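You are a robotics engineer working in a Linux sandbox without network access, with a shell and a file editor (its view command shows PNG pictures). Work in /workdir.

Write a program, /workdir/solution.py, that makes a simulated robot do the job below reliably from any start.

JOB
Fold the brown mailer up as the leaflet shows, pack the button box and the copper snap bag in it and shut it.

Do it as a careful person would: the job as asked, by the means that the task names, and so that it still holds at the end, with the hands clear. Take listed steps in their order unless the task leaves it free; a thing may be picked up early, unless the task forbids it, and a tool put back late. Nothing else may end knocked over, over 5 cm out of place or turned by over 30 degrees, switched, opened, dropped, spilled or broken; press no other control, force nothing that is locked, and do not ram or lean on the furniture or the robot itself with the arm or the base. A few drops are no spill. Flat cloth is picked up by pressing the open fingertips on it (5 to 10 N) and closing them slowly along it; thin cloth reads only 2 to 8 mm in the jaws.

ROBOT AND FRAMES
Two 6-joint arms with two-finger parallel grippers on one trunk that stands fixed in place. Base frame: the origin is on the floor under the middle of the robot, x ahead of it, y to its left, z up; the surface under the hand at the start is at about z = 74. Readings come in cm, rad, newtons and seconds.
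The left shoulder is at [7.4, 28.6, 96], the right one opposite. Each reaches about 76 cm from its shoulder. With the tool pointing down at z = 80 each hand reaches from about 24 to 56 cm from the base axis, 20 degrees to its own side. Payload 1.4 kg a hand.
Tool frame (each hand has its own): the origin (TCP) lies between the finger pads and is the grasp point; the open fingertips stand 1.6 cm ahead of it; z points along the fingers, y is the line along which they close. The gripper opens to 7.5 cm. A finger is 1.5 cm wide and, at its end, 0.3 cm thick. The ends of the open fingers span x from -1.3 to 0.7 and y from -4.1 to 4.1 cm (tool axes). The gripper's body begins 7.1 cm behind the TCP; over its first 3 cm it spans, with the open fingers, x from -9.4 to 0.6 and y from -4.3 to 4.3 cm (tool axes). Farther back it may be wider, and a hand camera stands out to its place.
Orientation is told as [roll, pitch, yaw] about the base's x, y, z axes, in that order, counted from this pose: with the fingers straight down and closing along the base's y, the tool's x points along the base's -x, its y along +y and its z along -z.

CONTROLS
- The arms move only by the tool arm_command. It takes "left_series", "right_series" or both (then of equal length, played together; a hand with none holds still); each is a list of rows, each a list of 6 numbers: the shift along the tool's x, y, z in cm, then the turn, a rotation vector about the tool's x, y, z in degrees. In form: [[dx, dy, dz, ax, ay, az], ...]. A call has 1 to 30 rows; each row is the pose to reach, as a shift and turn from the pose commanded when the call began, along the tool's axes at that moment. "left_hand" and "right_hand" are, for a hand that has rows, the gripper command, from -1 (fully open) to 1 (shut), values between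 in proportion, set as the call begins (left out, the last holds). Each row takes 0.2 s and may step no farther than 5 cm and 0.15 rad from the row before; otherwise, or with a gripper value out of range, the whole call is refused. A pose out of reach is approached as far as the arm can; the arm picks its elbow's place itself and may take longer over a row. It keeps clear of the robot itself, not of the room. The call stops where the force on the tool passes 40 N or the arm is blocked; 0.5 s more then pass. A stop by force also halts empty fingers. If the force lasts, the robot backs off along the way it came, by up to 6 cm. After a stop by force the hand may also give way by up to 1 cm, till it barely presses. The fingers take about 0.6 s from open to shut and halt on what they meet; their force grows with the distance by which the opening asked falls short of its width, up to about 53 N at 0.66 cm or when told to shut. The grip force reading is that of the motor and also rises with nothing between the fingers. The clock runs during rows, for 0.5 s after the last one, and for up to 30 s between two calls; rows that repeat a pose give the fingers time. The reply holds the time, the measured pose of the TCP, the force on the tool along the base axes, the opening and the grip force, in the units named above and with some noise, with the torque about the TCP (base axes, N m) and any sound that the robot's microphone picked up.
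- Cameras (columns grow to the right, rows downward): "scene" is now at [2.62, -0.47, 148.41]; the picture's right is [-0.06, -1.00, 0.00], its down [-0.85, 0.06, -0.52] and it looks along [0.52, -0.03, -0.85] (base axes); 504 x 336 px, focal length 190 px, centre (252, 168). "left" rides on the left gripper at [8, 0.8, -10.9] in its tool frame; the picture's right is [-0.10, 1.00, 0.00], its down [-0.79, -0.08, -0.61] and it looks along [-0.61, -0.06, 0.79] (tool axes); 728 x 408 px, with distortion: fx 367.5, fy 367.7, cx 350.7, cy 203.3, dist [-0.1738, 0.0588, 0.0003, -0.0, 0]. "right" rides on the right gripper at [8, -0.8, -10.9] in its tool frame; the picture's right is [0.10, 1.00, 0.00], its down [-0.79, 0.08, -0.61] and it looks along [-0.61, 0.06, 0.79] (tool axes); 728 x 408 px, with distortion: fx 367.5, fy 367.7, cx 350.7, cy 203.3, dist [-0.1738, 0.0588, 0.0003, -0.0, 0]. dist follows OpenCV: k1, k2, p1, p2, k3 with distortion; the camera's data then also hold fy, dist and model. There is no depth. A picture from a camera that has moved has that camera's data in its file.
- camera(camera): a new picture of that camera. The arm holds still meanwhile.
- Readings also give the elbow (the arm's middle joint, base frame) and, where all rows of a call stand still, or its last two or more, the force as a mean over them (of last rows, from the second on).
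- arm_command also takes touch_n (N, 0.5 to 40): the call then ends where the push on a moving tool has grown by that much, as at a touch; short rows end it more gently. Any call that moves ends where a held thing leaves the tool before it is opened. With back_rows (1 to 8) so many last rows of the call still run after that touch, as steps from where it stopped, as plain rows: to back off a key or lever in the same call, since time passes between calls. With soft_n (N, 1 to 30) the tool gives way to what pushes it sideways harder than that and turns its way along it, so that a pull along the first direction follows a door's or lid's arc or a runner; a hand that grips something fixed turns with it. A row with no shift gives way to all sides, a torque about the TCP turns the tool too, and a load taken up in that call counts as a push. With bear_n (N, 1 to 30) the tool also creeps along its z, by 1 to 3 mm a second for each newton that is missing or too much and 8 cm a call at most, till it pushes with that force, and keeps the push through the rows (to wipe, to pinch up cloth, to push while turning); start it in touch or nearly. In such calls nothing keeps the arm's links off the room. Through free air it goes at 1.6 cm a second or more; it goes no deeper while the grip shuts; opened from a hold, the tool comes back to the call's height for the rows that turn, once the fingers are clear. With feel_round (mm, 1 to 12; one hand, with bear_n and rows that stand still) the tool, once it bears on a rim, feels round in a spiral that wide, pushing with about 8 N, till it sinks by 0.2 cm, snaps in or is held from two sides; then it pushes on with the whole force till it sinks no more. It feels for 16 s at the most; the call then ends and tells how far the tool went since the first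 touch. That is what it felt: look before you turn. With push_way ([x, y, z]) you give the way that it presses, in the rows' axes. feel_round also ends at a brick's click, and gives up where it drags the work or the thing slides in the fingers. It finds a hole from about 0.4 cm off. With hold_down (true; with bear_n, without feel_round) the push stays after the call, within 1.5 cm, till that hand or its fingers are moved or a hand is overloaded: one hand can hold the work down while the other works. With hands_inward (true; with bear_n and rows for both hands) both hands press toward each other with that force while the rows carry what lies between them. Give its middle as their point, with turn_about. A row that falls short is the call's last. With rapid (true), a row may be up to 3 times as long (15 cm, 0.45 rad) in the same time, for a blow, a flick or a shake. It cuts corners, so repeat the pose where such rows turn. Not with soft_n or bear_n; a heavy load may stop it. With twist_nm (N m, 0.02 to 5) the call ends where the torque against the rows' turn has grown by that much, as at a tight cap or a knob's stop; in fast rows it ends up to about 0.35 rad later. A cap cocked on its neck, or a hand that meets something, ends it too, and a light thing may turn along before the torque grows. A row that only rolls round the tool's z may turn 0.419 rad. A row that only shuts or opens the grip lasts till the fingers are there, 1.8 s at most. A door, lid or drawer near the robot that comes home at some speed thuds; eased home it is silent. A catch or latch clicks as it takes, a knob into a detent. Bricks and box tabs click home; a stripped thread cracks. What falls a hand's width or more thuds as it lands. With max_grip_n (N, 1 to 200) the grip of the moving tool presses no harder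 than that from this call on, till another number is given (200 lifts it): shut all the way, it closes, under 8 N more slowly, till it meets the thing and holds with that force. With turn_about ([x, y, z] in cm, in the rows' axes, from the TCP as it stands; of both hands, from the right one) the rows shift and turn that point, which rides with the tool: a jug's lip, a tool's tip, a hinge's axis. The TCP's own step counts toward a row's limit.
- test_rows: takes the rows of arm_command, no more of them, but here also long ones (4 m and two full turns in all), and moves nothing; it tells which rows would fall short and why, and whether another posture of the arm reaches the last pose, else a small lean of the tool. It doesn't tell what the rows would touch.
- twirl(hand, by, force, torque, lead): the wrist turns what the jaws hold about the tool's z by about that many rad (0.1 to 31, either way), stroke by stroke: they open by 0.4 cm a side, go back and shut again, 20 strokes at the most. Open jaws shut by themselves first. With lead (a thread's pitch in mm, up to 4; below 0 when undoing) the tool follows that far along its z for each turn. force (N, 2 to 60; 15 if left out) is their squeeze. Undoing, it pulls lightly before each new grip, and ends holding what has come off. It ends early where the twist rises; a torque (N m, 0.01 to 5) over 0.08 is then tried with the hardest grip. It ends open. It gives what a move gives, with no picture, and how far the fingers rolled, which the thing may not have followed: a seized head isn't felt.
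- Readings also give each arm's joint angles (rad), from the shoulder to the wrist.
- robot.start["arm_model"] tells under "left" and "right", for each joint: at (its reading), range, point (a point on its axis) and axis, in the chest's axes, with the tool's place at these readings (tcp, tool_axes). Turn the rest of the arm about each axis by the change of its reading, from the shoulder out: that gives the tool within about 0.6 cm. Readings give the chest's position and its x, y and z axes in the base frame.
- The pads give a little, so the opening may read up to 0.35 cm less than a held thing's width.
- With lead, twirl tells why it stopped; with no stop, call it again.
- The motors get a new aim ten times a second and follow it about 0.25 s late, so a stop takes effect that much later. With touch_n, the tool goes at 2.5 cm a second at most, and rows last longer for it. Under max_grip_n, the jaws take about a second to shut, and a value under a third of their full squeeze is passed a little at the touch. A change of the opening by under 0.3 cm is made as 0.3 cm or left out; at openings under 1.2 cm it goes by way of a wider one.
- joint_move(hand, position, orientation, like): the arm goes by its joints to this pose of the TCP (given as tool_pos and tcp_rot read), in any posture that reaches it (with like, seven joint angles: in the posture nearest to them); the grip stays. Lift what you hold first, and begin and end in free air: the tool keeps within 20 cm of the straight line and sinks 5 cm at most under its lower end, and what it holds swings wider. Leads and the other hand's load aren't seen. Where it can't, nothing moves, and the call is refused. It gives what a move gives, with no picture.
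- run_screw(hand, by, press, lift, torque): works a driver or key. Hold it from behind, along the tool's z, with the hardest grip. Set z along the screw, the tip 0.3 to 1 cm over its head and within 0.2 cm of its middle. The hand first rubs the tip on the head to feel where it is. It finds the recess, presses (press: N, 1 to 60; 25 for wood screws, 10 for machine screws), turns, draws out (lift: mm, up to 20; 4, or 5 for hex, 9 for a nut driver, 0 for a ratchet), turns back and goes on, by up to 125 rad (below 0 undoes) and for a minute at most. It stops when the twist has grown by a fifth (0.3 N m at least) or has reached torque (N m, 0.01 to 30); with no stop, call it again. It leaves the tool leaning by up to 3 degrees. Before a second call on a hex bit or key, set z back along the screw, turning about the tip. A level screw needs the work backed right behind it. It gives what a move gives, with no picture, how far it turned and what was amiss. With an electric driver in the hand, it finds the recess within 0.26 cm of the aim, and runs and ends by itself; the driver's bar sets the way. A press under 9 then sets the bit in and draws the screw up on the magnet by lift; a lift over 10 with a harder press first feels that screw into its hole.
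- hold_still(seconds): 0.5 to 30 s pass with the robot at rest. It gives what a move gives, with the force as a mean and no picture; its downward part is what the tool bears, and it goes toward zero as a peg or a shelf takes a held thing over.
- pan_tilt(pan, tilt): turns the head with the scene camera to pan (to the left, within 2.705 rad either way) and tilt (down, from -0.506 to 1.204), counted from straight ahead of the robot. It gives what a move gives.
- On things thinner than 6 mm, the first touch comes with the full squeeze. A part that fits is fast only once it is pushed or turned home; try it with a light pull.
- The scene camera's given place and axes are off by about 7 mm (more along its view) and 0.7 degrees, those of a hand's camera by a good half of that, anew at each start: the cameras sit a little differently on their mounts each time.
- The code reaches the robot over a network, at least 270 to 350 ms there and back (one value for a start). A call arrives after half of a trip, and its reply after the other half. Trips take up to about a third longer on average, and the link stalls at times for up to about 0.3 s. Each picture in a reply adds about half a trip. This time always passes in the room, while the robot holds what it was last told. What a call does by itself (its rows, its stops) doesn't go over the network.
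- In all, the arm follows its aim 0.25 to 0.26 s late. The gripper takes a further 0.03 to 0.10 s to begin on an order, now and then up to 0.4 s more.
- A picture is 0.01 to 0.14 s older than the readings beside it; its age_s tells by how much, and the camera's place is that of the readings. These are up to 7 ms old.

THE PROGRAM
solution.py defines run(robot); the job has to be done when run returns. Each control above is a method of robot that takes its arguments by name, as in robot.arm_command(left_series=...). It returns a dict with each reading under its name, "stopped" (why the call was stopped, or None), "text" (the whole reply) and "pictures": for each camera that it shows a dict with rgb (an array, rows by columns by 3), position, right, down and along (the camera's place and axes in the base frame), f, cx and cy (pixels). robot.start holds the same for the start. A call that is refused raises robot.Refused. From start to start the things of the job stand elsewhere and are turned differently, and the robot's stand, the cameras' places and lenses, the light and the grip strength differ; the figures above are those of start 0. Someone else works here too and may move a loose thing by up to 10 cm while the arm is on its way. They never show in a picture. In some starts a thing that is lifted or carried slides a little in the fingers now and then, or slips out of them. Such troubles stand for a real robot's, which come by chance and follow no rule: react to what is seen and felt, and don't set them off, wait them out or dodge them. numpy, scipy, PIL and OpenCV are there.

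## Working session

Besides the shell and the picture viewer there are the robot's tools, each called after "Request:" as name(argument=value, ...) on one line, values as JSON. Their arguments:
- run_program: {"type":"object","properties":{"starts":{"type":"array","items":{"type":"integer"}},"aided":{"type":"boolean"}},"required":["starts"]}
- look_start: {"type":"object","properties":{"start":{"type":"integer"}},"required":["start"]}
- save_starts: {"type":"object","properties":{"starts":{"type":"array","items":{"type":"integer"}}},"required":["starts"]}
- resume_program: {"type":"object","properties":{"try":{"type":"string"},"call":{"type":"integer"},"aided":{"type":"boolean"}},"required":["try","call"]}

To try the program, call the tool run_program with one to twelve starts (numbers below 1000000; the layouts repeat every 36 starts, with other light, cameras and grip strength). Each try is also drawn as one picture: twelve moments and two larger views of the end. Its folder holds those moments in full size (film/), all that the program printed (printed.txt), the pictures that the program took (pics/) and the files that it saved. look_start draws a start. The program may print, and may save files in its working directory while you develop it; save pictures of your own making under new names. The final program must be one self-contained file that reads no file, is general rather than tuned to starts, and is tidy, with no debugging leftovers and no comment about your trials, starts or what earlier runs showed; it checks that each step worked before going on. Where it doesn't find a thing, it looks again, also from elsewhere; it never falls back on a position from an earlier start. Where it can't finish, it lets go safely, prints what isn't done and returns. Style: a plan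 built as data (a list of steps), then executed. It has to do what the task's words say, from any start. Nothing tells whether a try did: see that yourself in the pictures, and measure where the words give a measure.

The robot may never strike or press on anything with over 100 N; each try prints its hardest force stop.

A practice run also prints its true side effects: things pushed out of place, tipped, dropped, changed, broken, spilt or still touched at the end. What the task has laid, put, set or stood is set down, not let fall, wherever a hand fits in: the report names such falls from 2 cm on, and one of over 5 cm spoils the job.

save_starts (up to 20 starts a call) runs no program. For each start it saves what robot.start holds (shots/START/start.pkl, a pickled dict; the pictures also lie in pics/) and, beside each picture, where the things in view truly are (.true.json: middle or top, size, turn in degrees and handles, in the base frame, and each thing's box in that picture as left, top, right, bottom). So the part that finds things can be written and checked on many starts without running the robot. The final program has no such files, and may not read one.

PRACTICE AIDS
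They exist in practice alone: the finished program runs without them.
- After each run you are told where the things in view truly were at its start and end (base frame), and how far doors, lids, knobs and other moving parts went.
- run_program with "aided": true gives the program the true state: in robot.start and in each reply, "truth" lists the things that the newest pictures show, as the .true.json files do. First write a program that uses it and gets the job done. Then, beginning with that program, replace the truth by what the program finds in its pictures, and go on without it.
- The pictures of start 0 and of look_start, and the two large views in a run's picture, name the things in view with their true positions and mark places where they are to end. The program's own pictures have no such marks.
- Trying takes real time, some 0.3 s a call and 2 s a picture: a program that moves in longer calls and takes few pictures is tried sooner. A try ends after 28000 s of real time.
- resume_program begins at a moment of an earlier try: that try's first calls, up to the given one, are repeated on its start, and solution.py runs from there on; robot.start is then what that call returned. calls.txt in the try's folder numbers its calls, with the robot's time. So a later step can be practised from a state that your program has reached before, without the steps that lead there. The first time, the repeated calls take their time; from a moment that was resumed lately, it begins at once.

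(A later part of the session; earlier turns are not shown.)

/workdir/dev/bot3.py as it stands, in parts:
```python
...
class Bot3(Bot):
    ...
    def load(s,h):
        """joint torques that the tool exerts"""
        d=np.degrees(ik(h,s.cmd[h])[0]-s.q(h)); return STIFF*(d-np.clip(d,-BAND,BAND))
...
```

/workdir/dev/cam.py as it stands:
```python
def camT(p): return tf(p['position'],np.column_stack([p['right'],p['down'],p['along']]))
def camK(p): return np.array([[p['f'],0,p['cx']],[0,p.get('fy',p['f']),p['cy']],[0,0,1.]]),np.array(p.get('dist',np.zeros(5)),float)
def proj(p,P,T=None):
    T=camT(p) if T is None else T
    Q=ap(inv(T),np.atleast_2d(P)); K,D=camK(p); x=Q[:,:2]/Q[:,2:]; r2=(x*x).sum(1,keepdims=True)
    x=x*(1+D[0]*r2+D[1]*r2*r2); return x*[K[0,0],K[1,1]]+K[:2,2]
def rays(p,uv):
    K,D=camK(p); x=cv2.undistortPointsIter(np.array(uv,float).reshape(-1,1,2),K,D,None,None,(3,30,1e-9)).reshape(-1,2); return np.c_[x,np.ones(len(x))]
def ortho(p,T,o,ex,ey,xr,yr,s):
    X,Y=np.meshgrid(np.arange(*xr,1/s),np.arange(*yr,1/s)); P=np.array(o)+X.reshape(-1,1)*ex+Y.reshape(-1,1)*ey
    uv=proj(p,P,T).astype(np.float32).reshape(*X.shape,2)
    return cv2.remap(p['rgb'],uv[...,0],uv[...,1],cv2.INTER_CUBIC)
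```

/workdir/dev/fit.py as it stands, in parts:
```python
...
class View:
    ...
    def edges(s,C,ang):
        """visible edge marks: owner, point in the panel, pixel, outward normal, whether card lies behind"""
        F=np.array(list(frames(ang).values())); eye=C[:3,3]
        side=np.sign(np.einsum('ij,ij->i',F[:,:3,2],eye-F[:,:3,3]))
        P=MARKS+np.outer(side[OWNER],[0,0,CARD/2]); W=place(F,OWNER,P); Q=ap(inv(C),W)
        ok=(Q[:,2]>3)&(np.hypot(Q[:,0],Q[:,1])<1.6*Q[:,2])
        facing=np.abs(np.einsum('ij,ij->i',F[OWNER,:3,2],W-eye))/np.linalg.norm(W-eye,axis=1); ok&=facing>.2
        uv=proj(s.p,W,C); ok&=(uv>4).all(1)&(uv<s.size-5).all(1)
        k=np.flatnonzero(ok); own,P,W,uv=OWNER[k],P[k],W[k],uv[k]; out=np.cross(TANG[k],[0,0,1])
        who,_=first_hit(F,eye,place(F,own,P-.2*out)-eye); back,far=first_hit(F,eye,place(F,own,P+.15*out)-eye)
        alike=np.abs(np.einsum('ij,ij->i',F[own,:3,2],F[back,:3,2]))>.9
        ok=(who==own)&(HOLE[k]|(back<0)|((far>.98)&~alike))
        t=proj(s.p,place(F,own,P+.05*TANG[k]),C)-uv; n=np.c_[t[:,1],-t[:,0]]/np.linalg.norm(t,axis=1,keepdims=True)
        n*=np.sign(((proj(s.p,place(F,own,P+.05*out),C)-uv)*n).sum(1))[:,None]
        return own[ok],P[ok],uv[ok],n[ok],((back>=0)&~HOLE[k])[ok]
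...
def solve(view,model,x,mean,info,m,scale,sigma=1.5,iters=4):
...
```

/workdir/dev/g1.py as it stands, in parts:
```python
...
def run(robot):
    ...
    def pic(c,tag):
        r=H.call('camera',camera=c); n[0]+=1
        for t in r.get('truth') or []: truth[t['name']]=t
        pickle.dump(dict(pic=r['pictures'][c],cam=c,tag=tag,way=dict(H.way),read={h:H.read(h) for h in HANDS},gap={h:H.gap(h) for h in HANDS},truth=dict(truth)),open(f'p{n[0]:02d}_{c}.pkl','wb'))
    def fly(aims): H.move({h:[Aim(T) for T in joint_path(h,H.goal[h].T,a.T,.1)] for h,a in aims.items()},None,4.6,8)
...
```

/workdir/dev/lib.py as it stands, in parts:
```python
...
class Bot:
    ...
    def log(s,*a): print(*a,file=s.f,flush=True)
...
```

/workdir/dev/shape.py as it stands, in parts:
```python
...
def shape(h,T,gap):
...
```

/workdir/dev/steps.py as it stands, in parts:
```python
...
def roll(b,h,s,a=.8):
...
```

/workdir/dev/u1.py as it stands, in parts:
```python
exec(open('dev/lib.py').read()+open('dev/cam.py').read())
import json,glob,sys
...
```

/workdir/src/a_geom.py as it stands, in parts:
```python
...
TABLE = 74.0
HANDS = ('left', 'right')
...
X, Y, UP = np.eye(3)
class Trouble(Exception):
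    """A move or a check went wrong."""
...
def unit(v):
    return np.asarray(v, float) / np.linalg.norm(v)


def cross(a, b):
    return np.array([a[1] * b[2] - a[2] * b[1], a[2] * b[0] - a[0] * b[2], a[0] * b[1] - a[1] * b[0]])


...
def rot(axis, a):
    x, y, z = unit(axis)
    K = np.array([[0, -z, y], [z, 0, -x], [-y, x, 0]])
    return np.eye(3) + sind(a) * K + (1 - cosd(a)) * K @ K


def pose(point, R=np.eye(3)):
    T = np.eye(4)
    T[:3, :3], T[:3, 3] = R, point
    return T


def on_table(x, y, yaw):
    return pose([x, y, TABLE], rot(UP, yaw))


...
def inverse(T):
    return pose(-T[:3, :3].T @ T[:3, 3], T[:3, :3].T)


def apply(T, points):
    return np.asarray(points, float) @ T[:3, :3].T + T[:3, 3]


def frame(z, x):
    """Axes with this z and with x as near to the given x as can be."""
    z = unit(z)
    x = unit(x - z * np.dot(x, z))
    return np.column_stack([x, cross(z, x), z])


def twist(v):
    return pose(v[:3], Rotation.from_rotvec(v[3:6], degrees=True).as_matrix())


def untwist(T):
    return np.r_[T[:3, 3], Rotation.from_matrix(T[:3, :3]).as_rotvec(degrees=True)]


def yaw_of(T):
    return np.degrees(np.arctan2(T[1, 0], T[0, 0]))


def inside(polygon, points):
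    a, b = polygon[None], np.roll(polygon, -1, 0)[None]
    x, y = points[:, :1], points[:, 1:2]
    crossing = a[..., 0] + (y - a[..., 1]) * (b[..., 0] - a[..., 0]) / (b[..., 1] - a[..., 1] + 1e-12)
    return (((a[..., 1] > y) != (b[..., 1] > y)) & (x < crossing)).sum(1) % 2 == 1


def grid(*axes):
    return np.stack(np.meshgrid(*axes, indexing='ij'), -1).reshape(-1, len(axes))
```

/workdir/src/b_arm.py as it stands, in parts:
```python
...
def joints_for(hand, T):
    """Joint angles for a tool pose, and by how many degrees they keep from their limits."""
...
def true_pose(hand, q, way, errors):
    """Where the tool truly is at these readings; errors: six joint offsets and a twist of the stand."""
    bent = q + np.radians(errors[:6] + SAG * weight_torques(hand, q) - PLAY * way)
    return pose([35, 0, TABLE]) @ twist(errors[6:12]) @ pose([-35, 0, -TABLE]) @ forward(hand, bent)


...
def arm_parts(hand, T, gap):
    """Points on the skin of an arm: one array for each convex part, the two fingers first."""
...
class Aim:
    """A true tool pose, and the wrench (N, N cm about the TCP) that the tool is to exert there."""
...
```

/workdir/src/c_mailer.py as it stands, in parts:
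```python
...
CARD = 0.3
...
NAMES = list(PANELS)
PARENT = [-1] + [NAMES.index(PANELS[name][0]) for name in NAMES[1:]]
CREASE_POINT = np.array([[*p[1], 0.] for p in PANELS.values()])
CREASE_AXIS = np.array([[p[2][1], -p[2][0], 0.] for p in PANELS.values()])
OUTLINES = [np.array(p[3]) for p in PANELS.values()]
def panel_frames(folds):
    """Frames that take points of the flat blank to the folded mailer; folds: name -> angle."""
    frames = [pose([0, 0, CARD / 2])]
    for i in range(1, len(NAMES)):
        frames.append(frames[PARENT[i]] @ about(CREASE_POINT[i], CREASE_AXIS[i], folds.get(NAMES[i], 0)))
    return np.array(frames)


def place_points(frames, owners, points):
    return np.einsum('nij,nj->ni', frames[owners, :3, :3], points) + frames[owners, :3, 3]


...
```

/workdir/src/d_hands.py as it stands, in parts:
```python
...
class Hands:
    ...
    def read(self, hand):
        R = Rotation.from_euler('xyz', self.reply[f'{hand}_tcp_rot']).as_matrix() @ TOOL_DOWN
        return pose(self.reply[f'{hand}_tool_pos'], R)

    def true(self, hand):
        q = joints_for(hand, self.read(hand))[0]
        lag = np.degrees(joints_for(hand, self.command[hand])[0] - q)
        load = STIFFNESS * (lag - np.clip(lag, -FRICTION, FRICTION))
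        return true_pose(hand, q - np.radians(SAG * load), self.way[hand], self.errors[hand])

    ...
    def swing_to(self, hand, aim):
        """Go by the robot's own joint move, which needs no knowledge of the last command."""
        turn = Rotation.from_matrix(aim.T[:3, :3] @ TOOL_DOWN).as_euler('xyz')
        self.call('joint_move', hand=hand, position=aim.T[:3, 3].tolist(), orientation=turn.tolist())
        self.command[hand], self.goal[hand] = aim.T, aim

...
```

View /workdir/v/a.png

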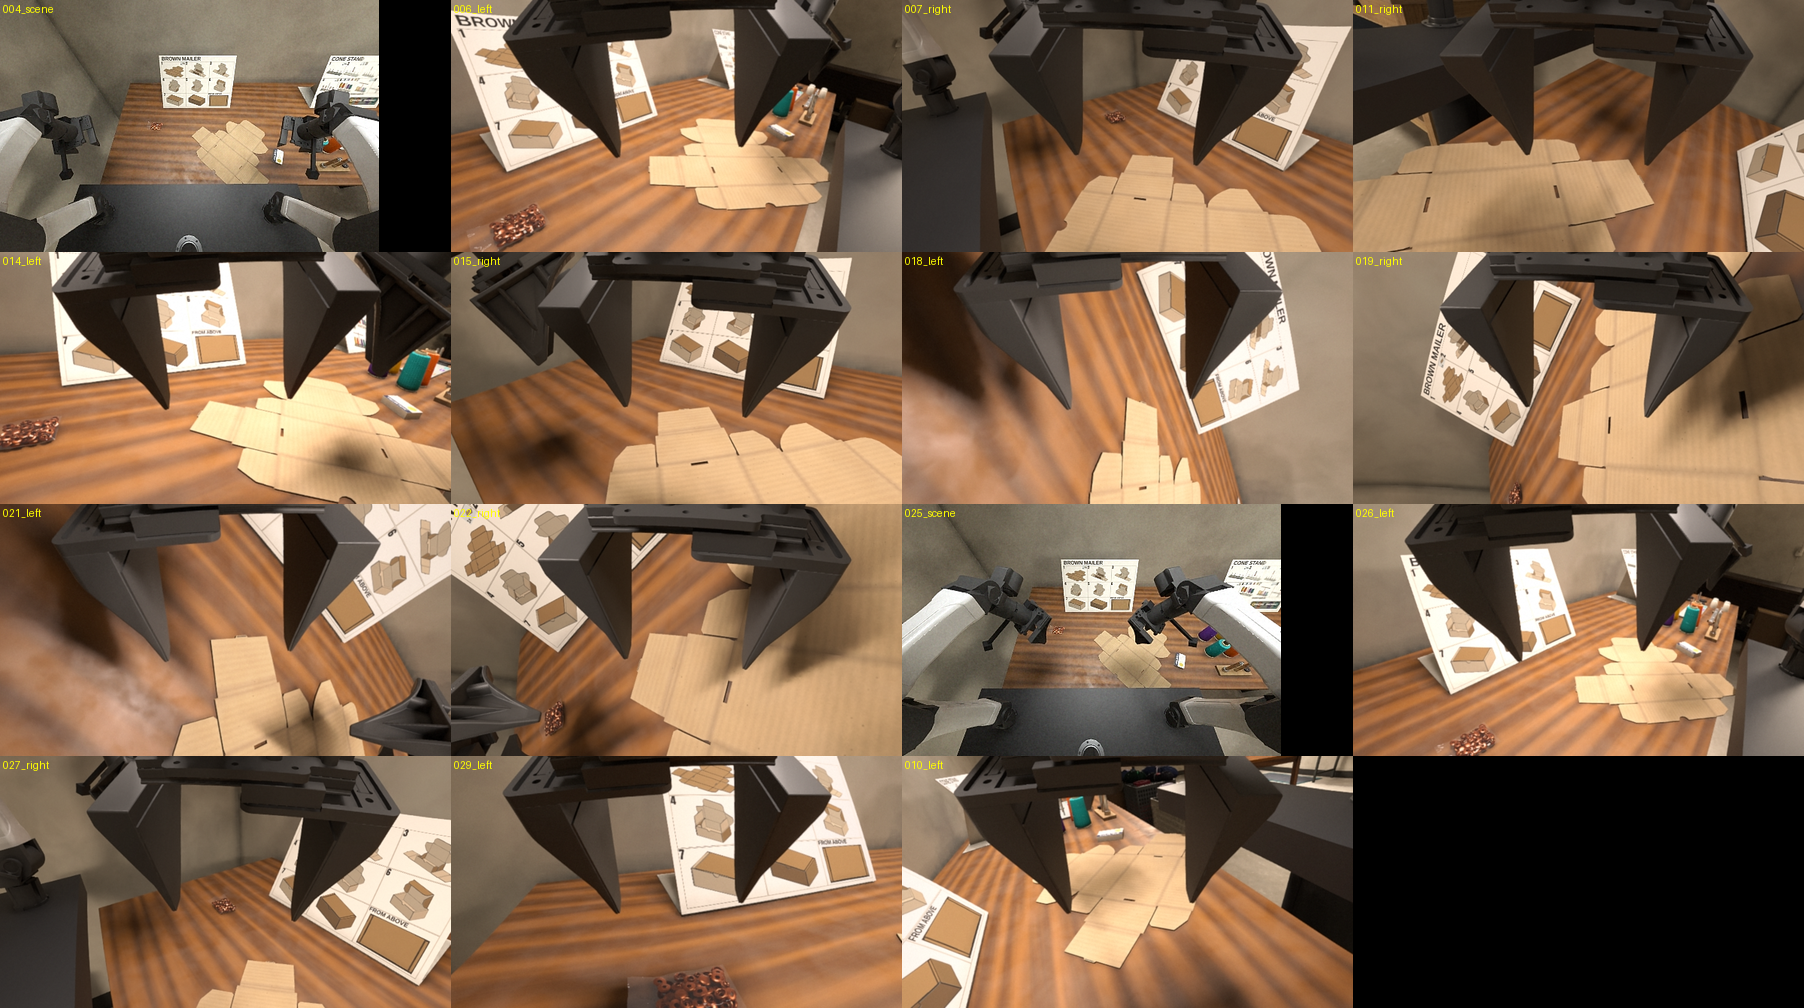

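View /workdir/v/b.png

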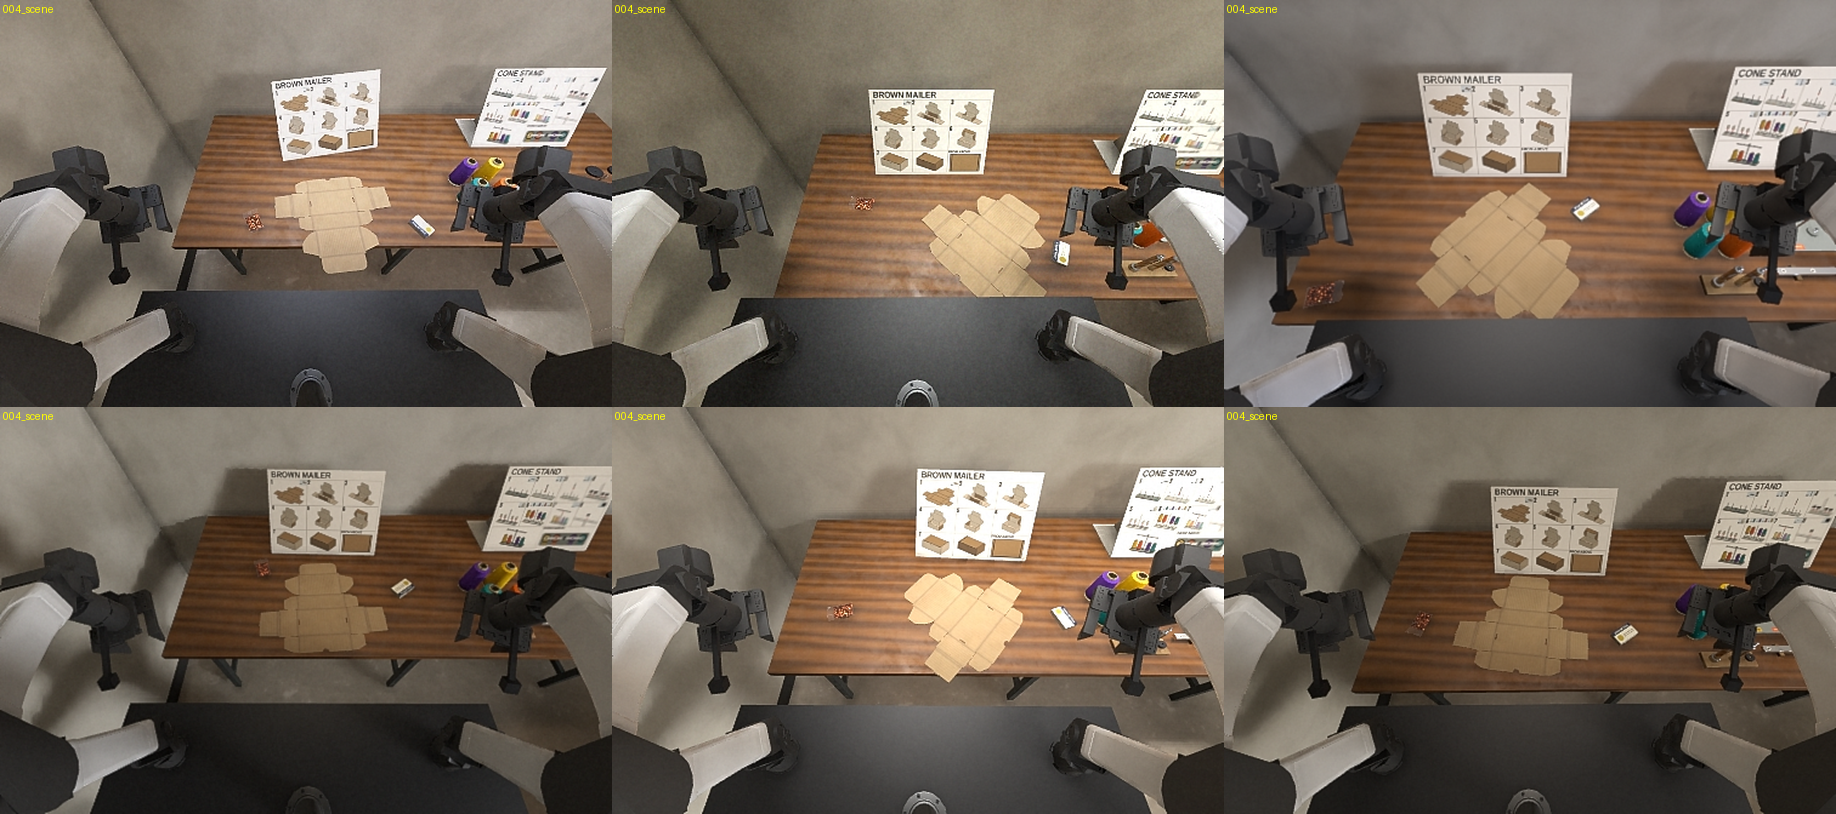

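```bash
cd /workdir; cat > dev/u4.py <<'E'
exec(open('dev/lib.py').read()+open('dev/cam.py').read())
import glob
from scipy.ndimage import gaussian_filter as gf
rows=[]
for s in (0,13,19,24,28,7):
    t=[]
    for f in ('p01_scene','p02_left'):
        p=pickle.load(open(f'runs/075_start{s}/{f}.pkl','rb'))['pic']
        im=ortho(p,camT(p),[0,0,74],np.array([0,-1.,0]),np.array([-1.,0,0]),(-60,60) if 'sc' in f else (-35,35),(-80,-15),2.5).astype(np.float32)+4
        so=gf(im,(.8,.8,0)); a=np.log(so[...,1]/so[...,0]); b=np.log(so[...,2]/so[...,0])
        g=lambda a:np.repeat(np.clip(a,0,255)[...,None],3,2)
        t+=[im,g(255+a*500),g(60+(a-.5*b)*1500)]
    rows.append(np.hstack(t))
cv2.imwrite('v/a.png',np.vstack(rows)[...,::-1].clip(0,255).astype(np.uint8))
E
python dev/u4.py
```

```text
(no output)
```

View /workdir/v/a.png

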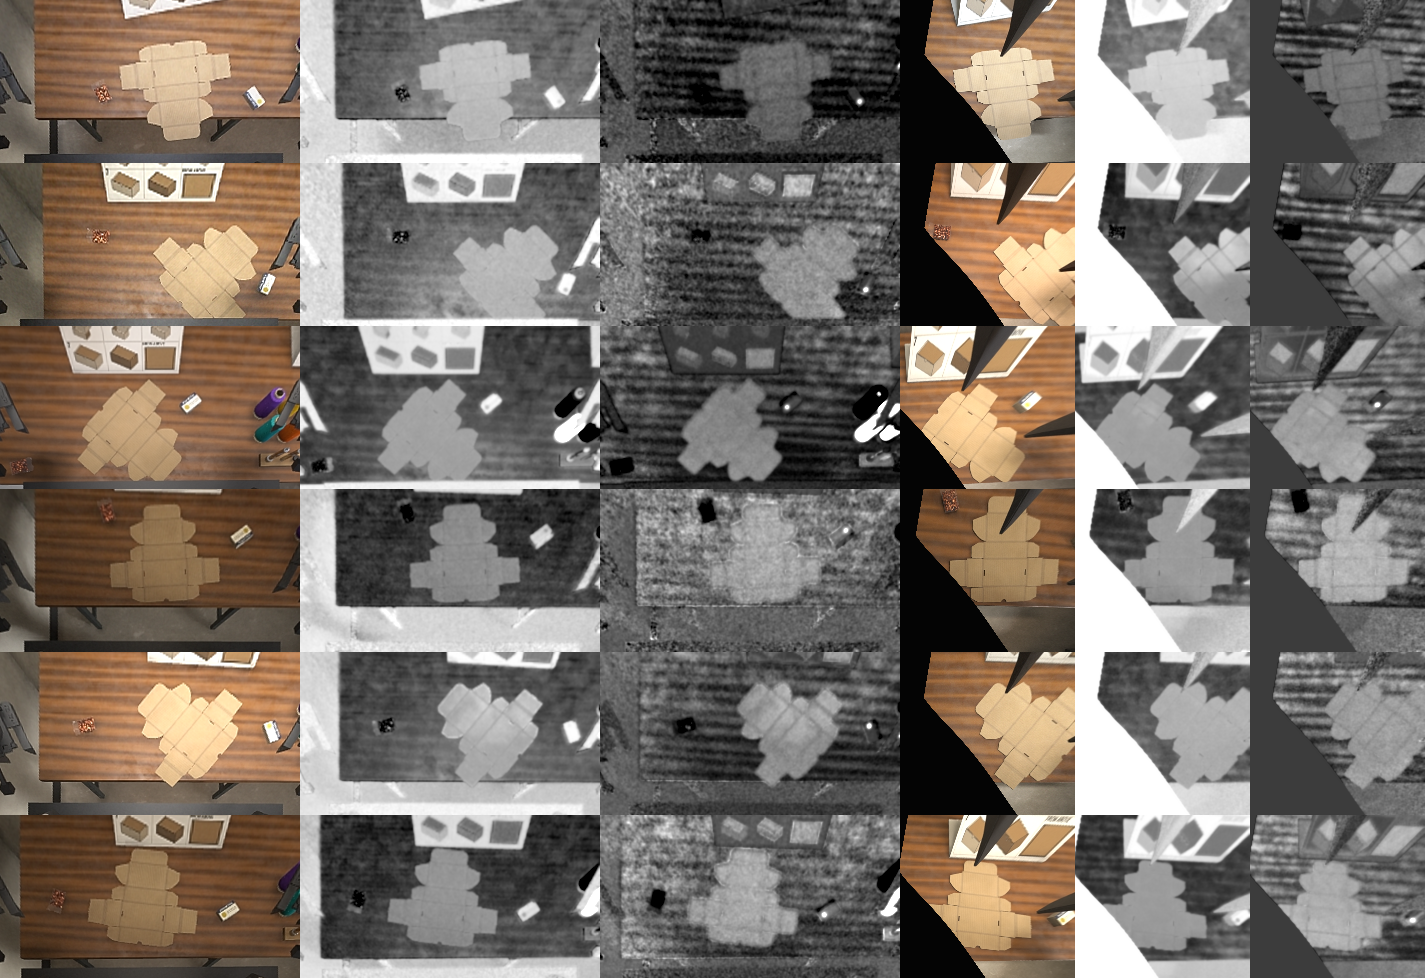

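```bash
cd /workdir/src; cat > e_vision.py <<'E'


# ---------------------------------------------------------------------------------------- pictures

def make_marks():
    """Points along the panels' edges and round the two slots: owner, point, way out of the card."""
    slots = [np.array([(8 * s, -1.1), (8 * s, 1.1), (8.41 * s, 1.1), (8.41 * s, -1.1)][::s]) for s in (1, -1)]
    owners, points, outward = [], [], []
    for owner, loop in [*enumerate(OUTLINES), *((0, slot) for slot in slots)]:
        for a, b in zip(loop, np.roll(loop, -1, 0)):
            count = max(1, round(np.linalg.norm(b - a) / 0.5))
            owners += [owner] * count
            points += [[*(a + (b - a) * (k + 0.5) / count), 0] for k in range(count)]
            outward += [cross([*unit(b - a), 0], UP)] * count
    return np.array(owners), np.array(points), np.array(outward)


MARK_OWNER, MARKS, MARK_OUT = make_marks()
MARK_IN_SLOT = (MARK_OWNER == 0) & (np.abs(MARKS[:, :2]) < [8.6, 2]).all(1)


def first_panel(frames, eye, points):
    """The panel that the ray to each point meets first (-1: none), and at what share of the way."""
    found, share = np.full(len(points), -1), np.full(len(points), np.inf)
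    for i, F in enumerate(frames):
        start, rays = (eye - F[:3, 3]) @ F[:3, :3], (points - eye) @ F[:3, :3]
        t = (np.sign(start[2]) * CARD / 2 - start[2]) / (rays[:, 2] + 1e-12)
        hits = start[:2] + t[:, None] * rays[:, :2]
        k = np.flatnonzero((t > 0) & (t < share) & (hits > OUTLINES[i].min(0)).all(1)
                           & (hits < OUTLINES[i].max(0)).all(1))
        k = k[inside(OUTLINES[i], hits[k])]
        found[k], share[k] = i, t[k]
    return found, share


def camera_pose(picture):
    return pose(picture['position'], frame(picture['along'], np.asarray(picture['right'])))


class Sheet:
    """A level grid over the table, on which pictures are laid out as if seen from above."""

    def __init__(self, middle, half, scale, height=0.):
        self.corner, self.scale, self.z = np.asarray(middle[:2]) - half, scale, TABLE + height
        self.shape = tuple((2 * scale * np.broadcast_to(half, 2)).astype(int) + 1)
        self.points = self.at(grid(*map(np.arange, self.shape)))

    def at(self, cells):
        return np.c_[self.corner + np.atleast_2d(cells) / self.scale, np.full(len(np.atleast_2d(cells)), self.z)]

    def shadow(self, eye, frames):
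        """The mailer's panels as cast on the sheet from an eye."""
        mask = np.zeros(self.shape, np.float32)
        for F, outline in zip(frames, OUTLINES):
            rays = outline @ F[:3, :2].T + F[:3, 3] - eye
            cast = eye[:2] + rays[:, :2] * (self.z - eye[2]) / rays[:, 2:]
            cv2.fillPoly(mask, [((cast - self.corner)[:, ::-1] * self.scale * 16).astype(np.int32)], 1, shift=4)
        return mask


class View:
    """A picture.  Hue, the log of green over red, is low on the table, higher on card, highest on grey."""

    def __init__(self, camera, picture):
        self.camera, self.given = camera, camera_pose(picture)
        self.focal = np.array([picture['f'], picture.get('fy', picture['f'])])
        self.centre, self.distortion = np.array([picture['cx'], picture['cy']]), picture.get('dist', (0, 0))
        rgb = gaussian_filter(picture['rgb'].astype(np.float32), (0.7, 0.7, 0)) + 5
        soft = np.log(gaussian_filter(rgb, (0.8, 0.8, 0)))
        self.light, self.hue, self.blue = np.log(rgb[..., 1]), soft[..., 1] - soft[..., 0], soft[..., 2] - soft[..., 0]
        self.free = np.pad(np.ones(np.array(self.hue.shape) - 4, np.float32), 2)
        self.C, self.table_hue, self.card_hue = self.given, None, None

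    def project(self, points):
        seen = (points - self.C[:3, 3]) @ self.C[:3, :3]
        flat = seen[:, :2] / np.maximum(seen[:, 2:], 0.01)
        flat /= np.maximum(1, np.linalg.norm(flat, axis=1, keepdims=True) / 2)
        r2 = (flat**2).sum(1, keepdims=True)
        return flat * (1 + self.distortion[0] * r2 + self.distortion[1] * r2**2) * self.focal + self.centre

    @staticmethod
    def sample(image, pixels):
        return map_coordinates(image, [pixels[..., 1], pixels[..., 0]], order=1)

    def hide(self, parts):
        """Leave out what these convex parts of the arms cover."""
        for part in parts:
            part = part[(part - self.C[:3, 3]) @ self.C[:3, 2] > 2]
            if len(part) > 2:
                hull = cv2.convexHull(self.project(part).astype(np.int32))
                cv2.fillConvexPoly(self.free, hull, 0)
                cv2.polylines(self.free, [hull], True, 0, 7 if self.camera == 'scene' else 25)

    def lay(self, sheet, *images):
        pixels = self.project(sheet.points)
        return [self.sample(image, pixels).reshape(sheet.shape) for image in images]

    def learn_hues(self, middle):
        """Split the brown round a point into table and card."""
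        hue, blue, free = self.lay(Sheet(middle, 30, 2), self.hue, self.blue, self.free)
        hue = hue[(free > 0.5) & (blue < -0.25) & (hue > -0.55) & (hue < -0.06)]
        if len(hue) < 200:
            raise Trouble('the table is not in view')
        tones = np.percentile(hue, [10, 90])
        for _ in range(4):
            tones = np.array([np.median(hue[hue <= tones.mean()]), np.median(hue[hue >= tones.mean()])])
        self.table_hue, self.card_hue = tones

    def cardness(self):
        """1 on card, -1 on other things, 0 where the arms are."""
        off = (self.hue - self.card_hue) / 0.075
        return np.clip(2 - 2 * np.maximum(np.abs(off), (self.blue + 0.5) / 0.3), -1, 1) * self.free

    def seek(self, M, folds, reach, turns, pull=0.):
        """The pose near M at which the mailer's outline covers most card, and the share covered."""
        frames, small, large = panel_frames(folds), Sheet(M[:3, 3], 40, 2), Sheet(M[:3, 3], 40 + reach, 2)
        card, free = self.lay(large, self.cardness(), self.free)
        shifts = Sheet([0, 0], reach, 2).points * [1, 1, 0]
        best = -np.inf
        for turn in turns:
            turned = M @ pose(0 * UP, rot(UP, turn))
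            shadow = small.shadow(self.C[:3, 3], turned @ frames)
            scores = cv2.matchTemplate(card, shadow, cv2.TM_CCORR).ravel()
            scores -= pull * ((shifts**2).sum(1) + turn**2 / 9)
            k = scores.argmax()
            if scores[k] > best:
                seen = cv2.matchTemplate(free, shadow, cv2.TM_CCORR).ravel()[k]
                best, result = scores[k], (pose(shifts[k]) @ turned, scores[k] / max(seen, shadow.sum() / 3))
        return result

    def edges(self, frames, among=slice(None)):
        """The marks that should show: owner, point, pixel, normal in the picture, whether card is behind."""
        eye = self.C[:3, 3]
        facing = np.einsum('ij,ij->i', frames[:, :3, 2], eye - frames[:, :3, 3])
        k = np.arange(len(MARKS))[among]
        local = MARKS[k] + np.outer(np.sign(facing[MARK_OWNER[k]]), UP) * CARD / 2
        points = place_points(frames, MARK_OWNER[k], local)
        pixels = self.project(points)
        ok = (self.sample(self.free, pixels) > 0.5) & (
            np.abs(facing[MARK_OWNER[k]]) > 0.17 * np.linalg.norm(points - eye, axis=1))
        k, local, points, pixels = k[ok], local[ok], points[ok], pixels[ok]
        owners = MARK_OWNER[k]
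        out, up = np.einsum('nij,nj->ni', frames[owners, :3, :3], MARK_OUT[k]), frames[owners, :3, 2]
        front = first_panel(frames, eye, points - 0.2 * out)[0]
        behind, share = first_panel(frames, eye, points + 0.15 * out)
        alike = np.abs(np.einsum('ij,ij->i', up, frames[behind, :3, 2])) > 0.9
        ok = (front == owners) & (MARK_IN_SLOT[k] | (behind < 0) | ((share > 0.99) & ~alike))
        along = self.project(points + 0.05 * np.cross(up, out)) - pixels
        normals = along[:, ::-1] * [1, -1] / np.linalg.norm(along, axis=1, keepdims=True)
        normals *= np.sign(((self.project(points + 0.05 * out) - pixels) * normals).sum(1, keepdims=True))
        return owners[ok], local[ok], pixels[ok], normals[ok], ((behind >= 0) & ~MARK_IN_SLOT[k])[ok]

    def contrast(self, pixels, normals, on_card):
        """How much like an edge of the card the picture is at these pixels."""
        step = self.sample(self.light, pixels - normals) - self.sample(self.light, pixels + normals)
        inner, outer = (self.sample(self.hue, pixels + k * normals) - self.card_hue for k in (-2.5, 2.5))
        tint = np.abs(self.sample(self.hue, pixels - normals) - self.sample(self.hue, pixels + normals))
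        ok = (np.abs(inner) < 0.09) & np.where(on_card, np.abs(outer) < 0.09, np.abs(outer) > np.abs(inner) + 0.025)
        return ok * (self.sample(self.free, pixels) > 0.5) * (np.abs(step) + np.where(on_card, 0, tint))

    def match(self, frames, reach):
        """Marks with an edge within reach (cm): owner, point, pixel of the edge, normal, reach in pixels."""
        owners, local, pixels, normals, on_card = self.edges(frames)
        distance = np.linalg.norm(place_points(frames, owners, local) - self.C[:3, 3], axis=1)
        span = np.maximum(reach * self.focal[0] / distance, 2)
        ticks = np.linspace(-1, 1, 2 * int(span.max(initial=2) * 1.5) + 1)
        offsets = span[:, None] * ticks
        contrast = self.contrast(pixels[:, None] + offsets[..., None] * normals[:, None], normals[:, None],
                                 on_card[:, None])
        before, here, after = contrast[:, :-2], contrast[:, 1:-1], contrast[:, 2:]
        worth = np.minimum(here, 0.2) * (here >= before) * (here >= after) * (1 - ticks[1:-1]**2 / 2)
        k = np.arange(len(owners)), worth.argmax(1)
        between = (before[k] - after[k]) / (before[k] - 2 * here[k] + after[k] - 1e-9) / 2
        offset = offsets[:, 1:-1][k] + np.clip(between, -0.5, 0.5) * span * (ticks[1] - ticks[0])
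        ok = worth[k] > 0.03
        self.found, self.expected = ok.sum(), len(ok)
        return owners[ok], local[ok], (pixels + offset[:, None] * normals)[ok], normals[ok], span[ok]


# -------------------------------------------------------------------------- the state of the world

ERRORS = {'left': slice(0, 18), 'right': slice(18, 36), 'scene': slice(36, 42)}
STAND, FOLDS, KNOWN = slice(42, 45), slice(45, 61), 61
ARM_SPREAD = [1, 1, 1, 2, 2, 2, 0.8, 0.5, 0.4, 0.4, 0.8, 0.6, 0.25, 0.25, 0.6, 0.2, 0.2, 0.2]
SCENE_SPREAD = [0.7, 0.7, 1.2, 0.7, 0.7, 0.7]
JITTER = np.array([0.06, 0.06, 0.06, 0.12, 0.12, 0.12])


def state_frames(state):
    return on_table(*state[STAND]) @ panel_frames(dict(zip(NAMES[1:], state[FOLDS])))


class Eyes:
    """Fits the mailer's pose and folds, and the errors of the arms and cameras, to pictures."""

    def __init__(self, hands):
        self.hands, self.hues = hands, {}
        self.state = np.zeros(KNOWN)
        self.spread = np.diag(np.square(2 * ARM_SPREAD + SCENE_SPREAD + [1] * 19))
        pictures = hands.robot.start['pictures']
        self.mounts = {hand: inverse(hands.read(hand)) @ camera_pose(pictures[hand]) for hand in HANDS}

    def place(self, view, errors):
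        if view.camera == 'scene':
            return view.given @ twist(errors)
        mount = self.mounts[view.camera]
        q = joints_for(view.camera, view.given @ inverse(mount))[0]
        return true_pose(view.camera, q, view.way, errors) @ mount @ twist(errors[12:])

    def take(self, camera):
        view = View(camera, self.hands.call('camera', camera=camera)['pictures'][camera])
        view.way, view.C = self.hands.way.get(camera), None
        view.C = self.place(view, self.state[ERRORS[camera]])
        for hand in HANDS:
            parts = arm_parts(hand, self.hands.true(hand), self.hands.gap(hand))
            view.hide(parts[:3] if hand == camera else parts)
        view.table_hue, view.card_hue = self.hues.get(camera, (None, None))
        return view

    def misfit(self, view, state, jitter, matches):
        """Distances of the marks from their edges, and their derivatives by the state and by the jitter."""
        owners, local, pixels, normals, _ = matches
        errors, frames = state[ERRORS[view.camera]], state_frames(state)
        C = self.place(view, errors)
        view.C = C @ twist(jitter)
        points = place_points(frames, owners, local)
        here = view.project(points)
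        slope = np.column_stack([((view.project(points + 1e-3 * e) - here) * normals).sum(1) / 1e-3 for e in (X, Y, UP)])
        turning = lambda centre: np.radians(np.cross(points - centre, slope))
        by_jitter = -np.c_[slope @ C[:3, :3], turning(C[:3, 3]) @ C[:3, :3]]
        by_state = np.zeros((len(points), KNOWN))
        by_state[:, ERRORS[view.camera]] = by_jitter @ np.column_stack(
            [untwist(inverse(C) @ self.place(view, errors + 1e-3 * e)) / 1e-3 for e in np.eye(len(errors))])
        by_state[:, STAND] = np.c_[slope[:, :2], turning(frames[0, :3, 3])[:, 2]]
        for i, F in enumerate(frames[1:], 1):
            by_state[:, FOLDS.start + i - 1] = CARRIES[i, owners] * (
                turning(apply(F, CREASE_POINT[i])) @ F[:3, :3] @ CREASE_AXIS[i])
        return ((here - pixels) * normals).sum(1), by_state, by_jitter

    def fit(self, views, spread, reaches, hints=()):
        """The likeliest state, with its spread; hints are first matches for each view."""
        mean = np.r_[self.state, np.zeros(6 * len(views))]
        known = block_diag(np.linalg.inv(spread), *[np.diag(JITTER**-2)] * len(views))
        x, jitters = mean.copy(), [slice(KNOWN + 6 * k, KNOWN + 6 * k + 6) for k in range(len(views))]
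        for reach in [None] * bool(hints) + list(reaches):
            matches = [view.match(state_frames(x), reach) for view in views] if reach else hints
            for _ in range(2):
                curve, slope = known.copy(), known @ (x - mean)
                for view, jitter, match in zip(views, jitters, matches):
                    J = np.zeros((len(match[0]), len(x)))
                    distance, J[:, :KNOWN], J[:, jitter] = self.misfit(view, x, x[jitter], match)
                    weight = 1 / (1 + (3 * distance / match[-1])**2) / 1.5**2
                    curve += J.T @ (weight[:, None] * J)
                    slope += J.T @ (weight * distance)
                x = x - np.linalg.solve(curve, slope)
            for view, jitter in zip(views, jitters):
                view.C = self.place(view, x[ERRORS[view.camera]]) @ twist(x[jitter])
        return x[:KNOWN], np.linalg.inv(curve)[:KNOWN, :KNOWN]

    def calibrate(self, view):
        """Learn from one view of the flat blank; False if its edges were not made out."""
        M = on_table(*self.state[STAND])
        if view.camera not in self.hues:
            view.learn_hues(apply(M, [0, 6, 0]))
        seeming = view.seek(M, {}, 9, range(-12, 13, 2), pull=1)[0]
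        owners, local, pixels, normals, _ = view.edges(seeming @ panel_frames({}))
        hint = owners, local, pixels, normals, np.full(len(owners), 200)
        state, spread = self.fit([view], self.spread, (1.6, 1, 0.6, 0.35, 0.2), [hint])
        if view.found < max(50, 0.55 * view.expected):
            return False
        self.state, self.spread = state, spread
        self.hues[view.camera] = view.table_hue, view.card_hue
        for hand in HANDS:
            self.hands.errors[hand] = state[ERRORS[hand]]
            self.hands.goal[hand] = Aim(self.hands.true(hand))
        return True
E
cat >> c_mailer.py <<'E'
E
python - <<'E'
s=open('/workdir/src/c_mailer.py').read()
s=s.replace("CREASE_POINT = np","CARRIES = np.linalg.inv(np.eye(len(NAMES)) - np.equal.outer(range(len(NAMES)), PARENT)) > 0.5\nCREASE_POINT = np",1)
open('/workdir/src/c_mailer.py','w').write(s)
s=open('/workdir/src/a_geom.py').read()
s=s.replace("from scipy.ndimage","from scipy.linalg import block_diag\nfrom scipy.ndimage",1)
open('/workdir/src/a_geom.py','w').write(s)
E
cd /workdir; cat > dev/off.py <<'E'
import pickle,glob,time,sys,os
exec(''.join(open(f).read() for f in sorted(glob.glob('/workdir/src/[a-y]_*.py'))))
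np.set_printoptions(precision=2,suppress=True,linewidth=200)
def overlay(view,rgb,frames,reach=None,k=1):
    im=cv2.resize(rgb,None,fx=k,fy=k,interpolation=cv2.INTER_CUBIC); fr=cv2.resize(view.free,None,fx=k,fy=k)<.5; im[fr]=im[fr]//2+np.array([0,0,60],np.uint8)
    own,P,uv,n,on=view.edges(frames); pt=lambda q:tuple((((q+.5)*k-.5)*16).round().astype(int))
    for q,o in zip(uv,on): cv2.circle(im,pt(q),14,(255,0,255) if o else (0,0,255),-1,cv2.LINE_AA,4)
    if reach:
        for q in view.match(frames,reach)[2]: cv2.circle(im,pt(q),10,(0,255,0),-1,cv2.LINE_AA,4)
    return im if view.camera=='scene' else im[::-1,::-1]
def sheet(ims,cols,out='v/a.png',k=1):
    h=max(i.shape[0] for i in ims); w=max(i.shape[1] for i in ims); W=np.zeros((h*((len(ims)+cols-1)//cols),w*cols,3),np.uint8)
    for i,im in enumerate(ims): W[i//cols*h:i//cols*h+im.shape[0],i%cols*w:i%cols*w+im.shape[1]]=im
    cv2.imwrite('/workdir/'+out,cv2.resize(W,None,fx=k,fy=k,interpolation=cv2.INTER_AREA)[...,::-1])
class Replay(Hands):
    def __init__(s,start):
        class R: pass
        r=R(); r.start=start; s.d=None; super().__init__(r)
    def load(s,f):
        s.d=pickle.load(open(f,'rb')); s.way=s.d['way']; s.command=dict(s.d['read']); return s.d
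    def read(s,h): return s.d['read'][h] if s.d else super().read(h)
    def gap(s,h): return s.d['gap'][h]
    def call(s,c,**k): return dict(pictures={s.d['cam']:s.d['pic']})
E
cat > dev/u5.py <<'E'
exec(open('/workdir/dev/off.py').read())
for s in sys.argv[1:]:
    run=f'runs/075_start{s}'; H=Replay(pickle.load(open(run+'/start.pkl','rb'))); E=Eyes(H); ims=[]; E.spread[FOLDS,FOLDS]*=.01
    for f in sorted(glob.glob(run+'/p*.pkl')):
        d=H.load(f); t0=time.time(); v=E.take(d['cam'])
        if d['tag']=='item': continue
        if d['tag']=='survey':
            v.learn_hues([45,0]); M,sc=v.seek(on_table(45,0,0),{},30,range(0,360,6)); E.state[STAND]=*M[:2,3],yaw_of(M); E.spread[STAND,STAND]=np.diag([9,9,36.]); t=d['truth']['brown mailer']; print(s,E.state[STAND],round(sc,2),t['centre'],t['yaw'])
        C0=v.C; ok=E.calibrate(v); D=untwist(inverse(C0)@v.C)
        print(f[-13:-4],ok,v.found,v.expected,'%.2f %.2f'%(v.table_hue,v.card_hue),D,E.state[STAND],'%.1f'%(time.time()-t0)); ims.append(overlay(v,d['pic']['rgb'],state_frames(E.state),.2))
    print(E.state[:18],E.state[18:36],E.state[36:42],sep='\n'); pickle.dump(E.state,open(f'/tmp/cal{s}.pk','wb'))
sheet(ims[:12],3,k=.8)
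E
python dev/u5.py 13
```

```text
13 [  32.  -19. -138.] 0.9 [32.1, -20.0, 74.1] -135.0
p01_scene True 276 438 -0.30 -0.15 [-0.03  0.02  0.28 -0.22  0.03 -0.  ] [  31.44  -19.46 -135.37] 0.6
/p02_left True 257 383 -0.38 -0.19 [-0.4  -0.48 -0.09 -1.07  0.59 -0.97] [  31.77  -19.72 -135.67] 0.3
p03_right True 206 228 -0.41 -0.22 [-0.22  0.78 -0.25  0.23  1.37 -3.23] [  31.88  -19.89 -135.87] 0.2
/p04_left False 129 238 -0.38 -0.19 [-0.39  0.12 -0.01  0.45  0.16 -0.15] [  31.88  -19.89 -135.87] 0.2
p05_right True 182 219 -0.41 -0.22 [ 0.37  0.28  0.15  0.37 -0.18  0.02] [  31.89  -19.74 -135.87] 0.2
/p06_left False 21 260 -0.38 -0.19 [ 0.76  0.95  0.51 -1.31  1.28 -0.04] [  31.89  -19.74 -135.87] 0.3
p07_right True 186 203 -0.41 -0.22 [-0.22  0.11 -0.13  0.15 -0.18 -0.75] [  31.92  -19.95 -135.6 ] 0.2
/p08_left True 149 198 -0.38 -0.19 [-0.37  0.37 -0.12  0.12 -0.59 -0.12] [  31.87  -20.16 -135.57] 0.2
p09_right True 180 225 -0.41 -0.22 [-0.09  0.04 -0.17  0.33 -0.19  0.16] [  31.83  -20.16 -135.67] 0.3
/p10_left True 159 187 -0.38 -0.19 [ 0.   -0.06 -0.09 -0.06  0.04 -0.01] [  31.88  -20.21 -135.72] 0.3
p11_right True 125 135 -0.41 -0.22 [-0.03  0.12 -0.09 -0.05 -0.07 -0.06] [  31.81  -20.23 -135.72] 0.3
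p12_scene True 228 387 -0.30 -0.15 [-0.07  0.01  0.02  0.01  0.06 -0.03] [  31.83  -20.25 -135.7 ] 0.1
/p13_left False 102 405 -0.38 -0.19 [ 0.13  0.05  0.22 -0.12  0.58  0.22] [  31.83  -20.25 -135.7 ] 0.2
p14_right True 85 93 -0.41 -0.22 [-0.04  0.01 -0.03 -0.02 -0.05 -0.06] [  31.83  -20.27 -135.69] 0.3
[ 0.45 -0.29  0.8  -1.62 -0.88 -1.16 -0.24  0.22  0.24  0.15 -0.28  0.07 -0.29 -0.06  0.37  0.23 -0.16 -0.09]
[ 0.2  -0.08  0.24 -0.29 -1.12 -2.83 -0.08 -0.03  0.61  0.08 -0.86  0.08  0.04  0.51  0.01 -0.12 -0.04 -0.08]
[ 0.29 -0.16  0.65 -0.08  0.41  0.16]
```

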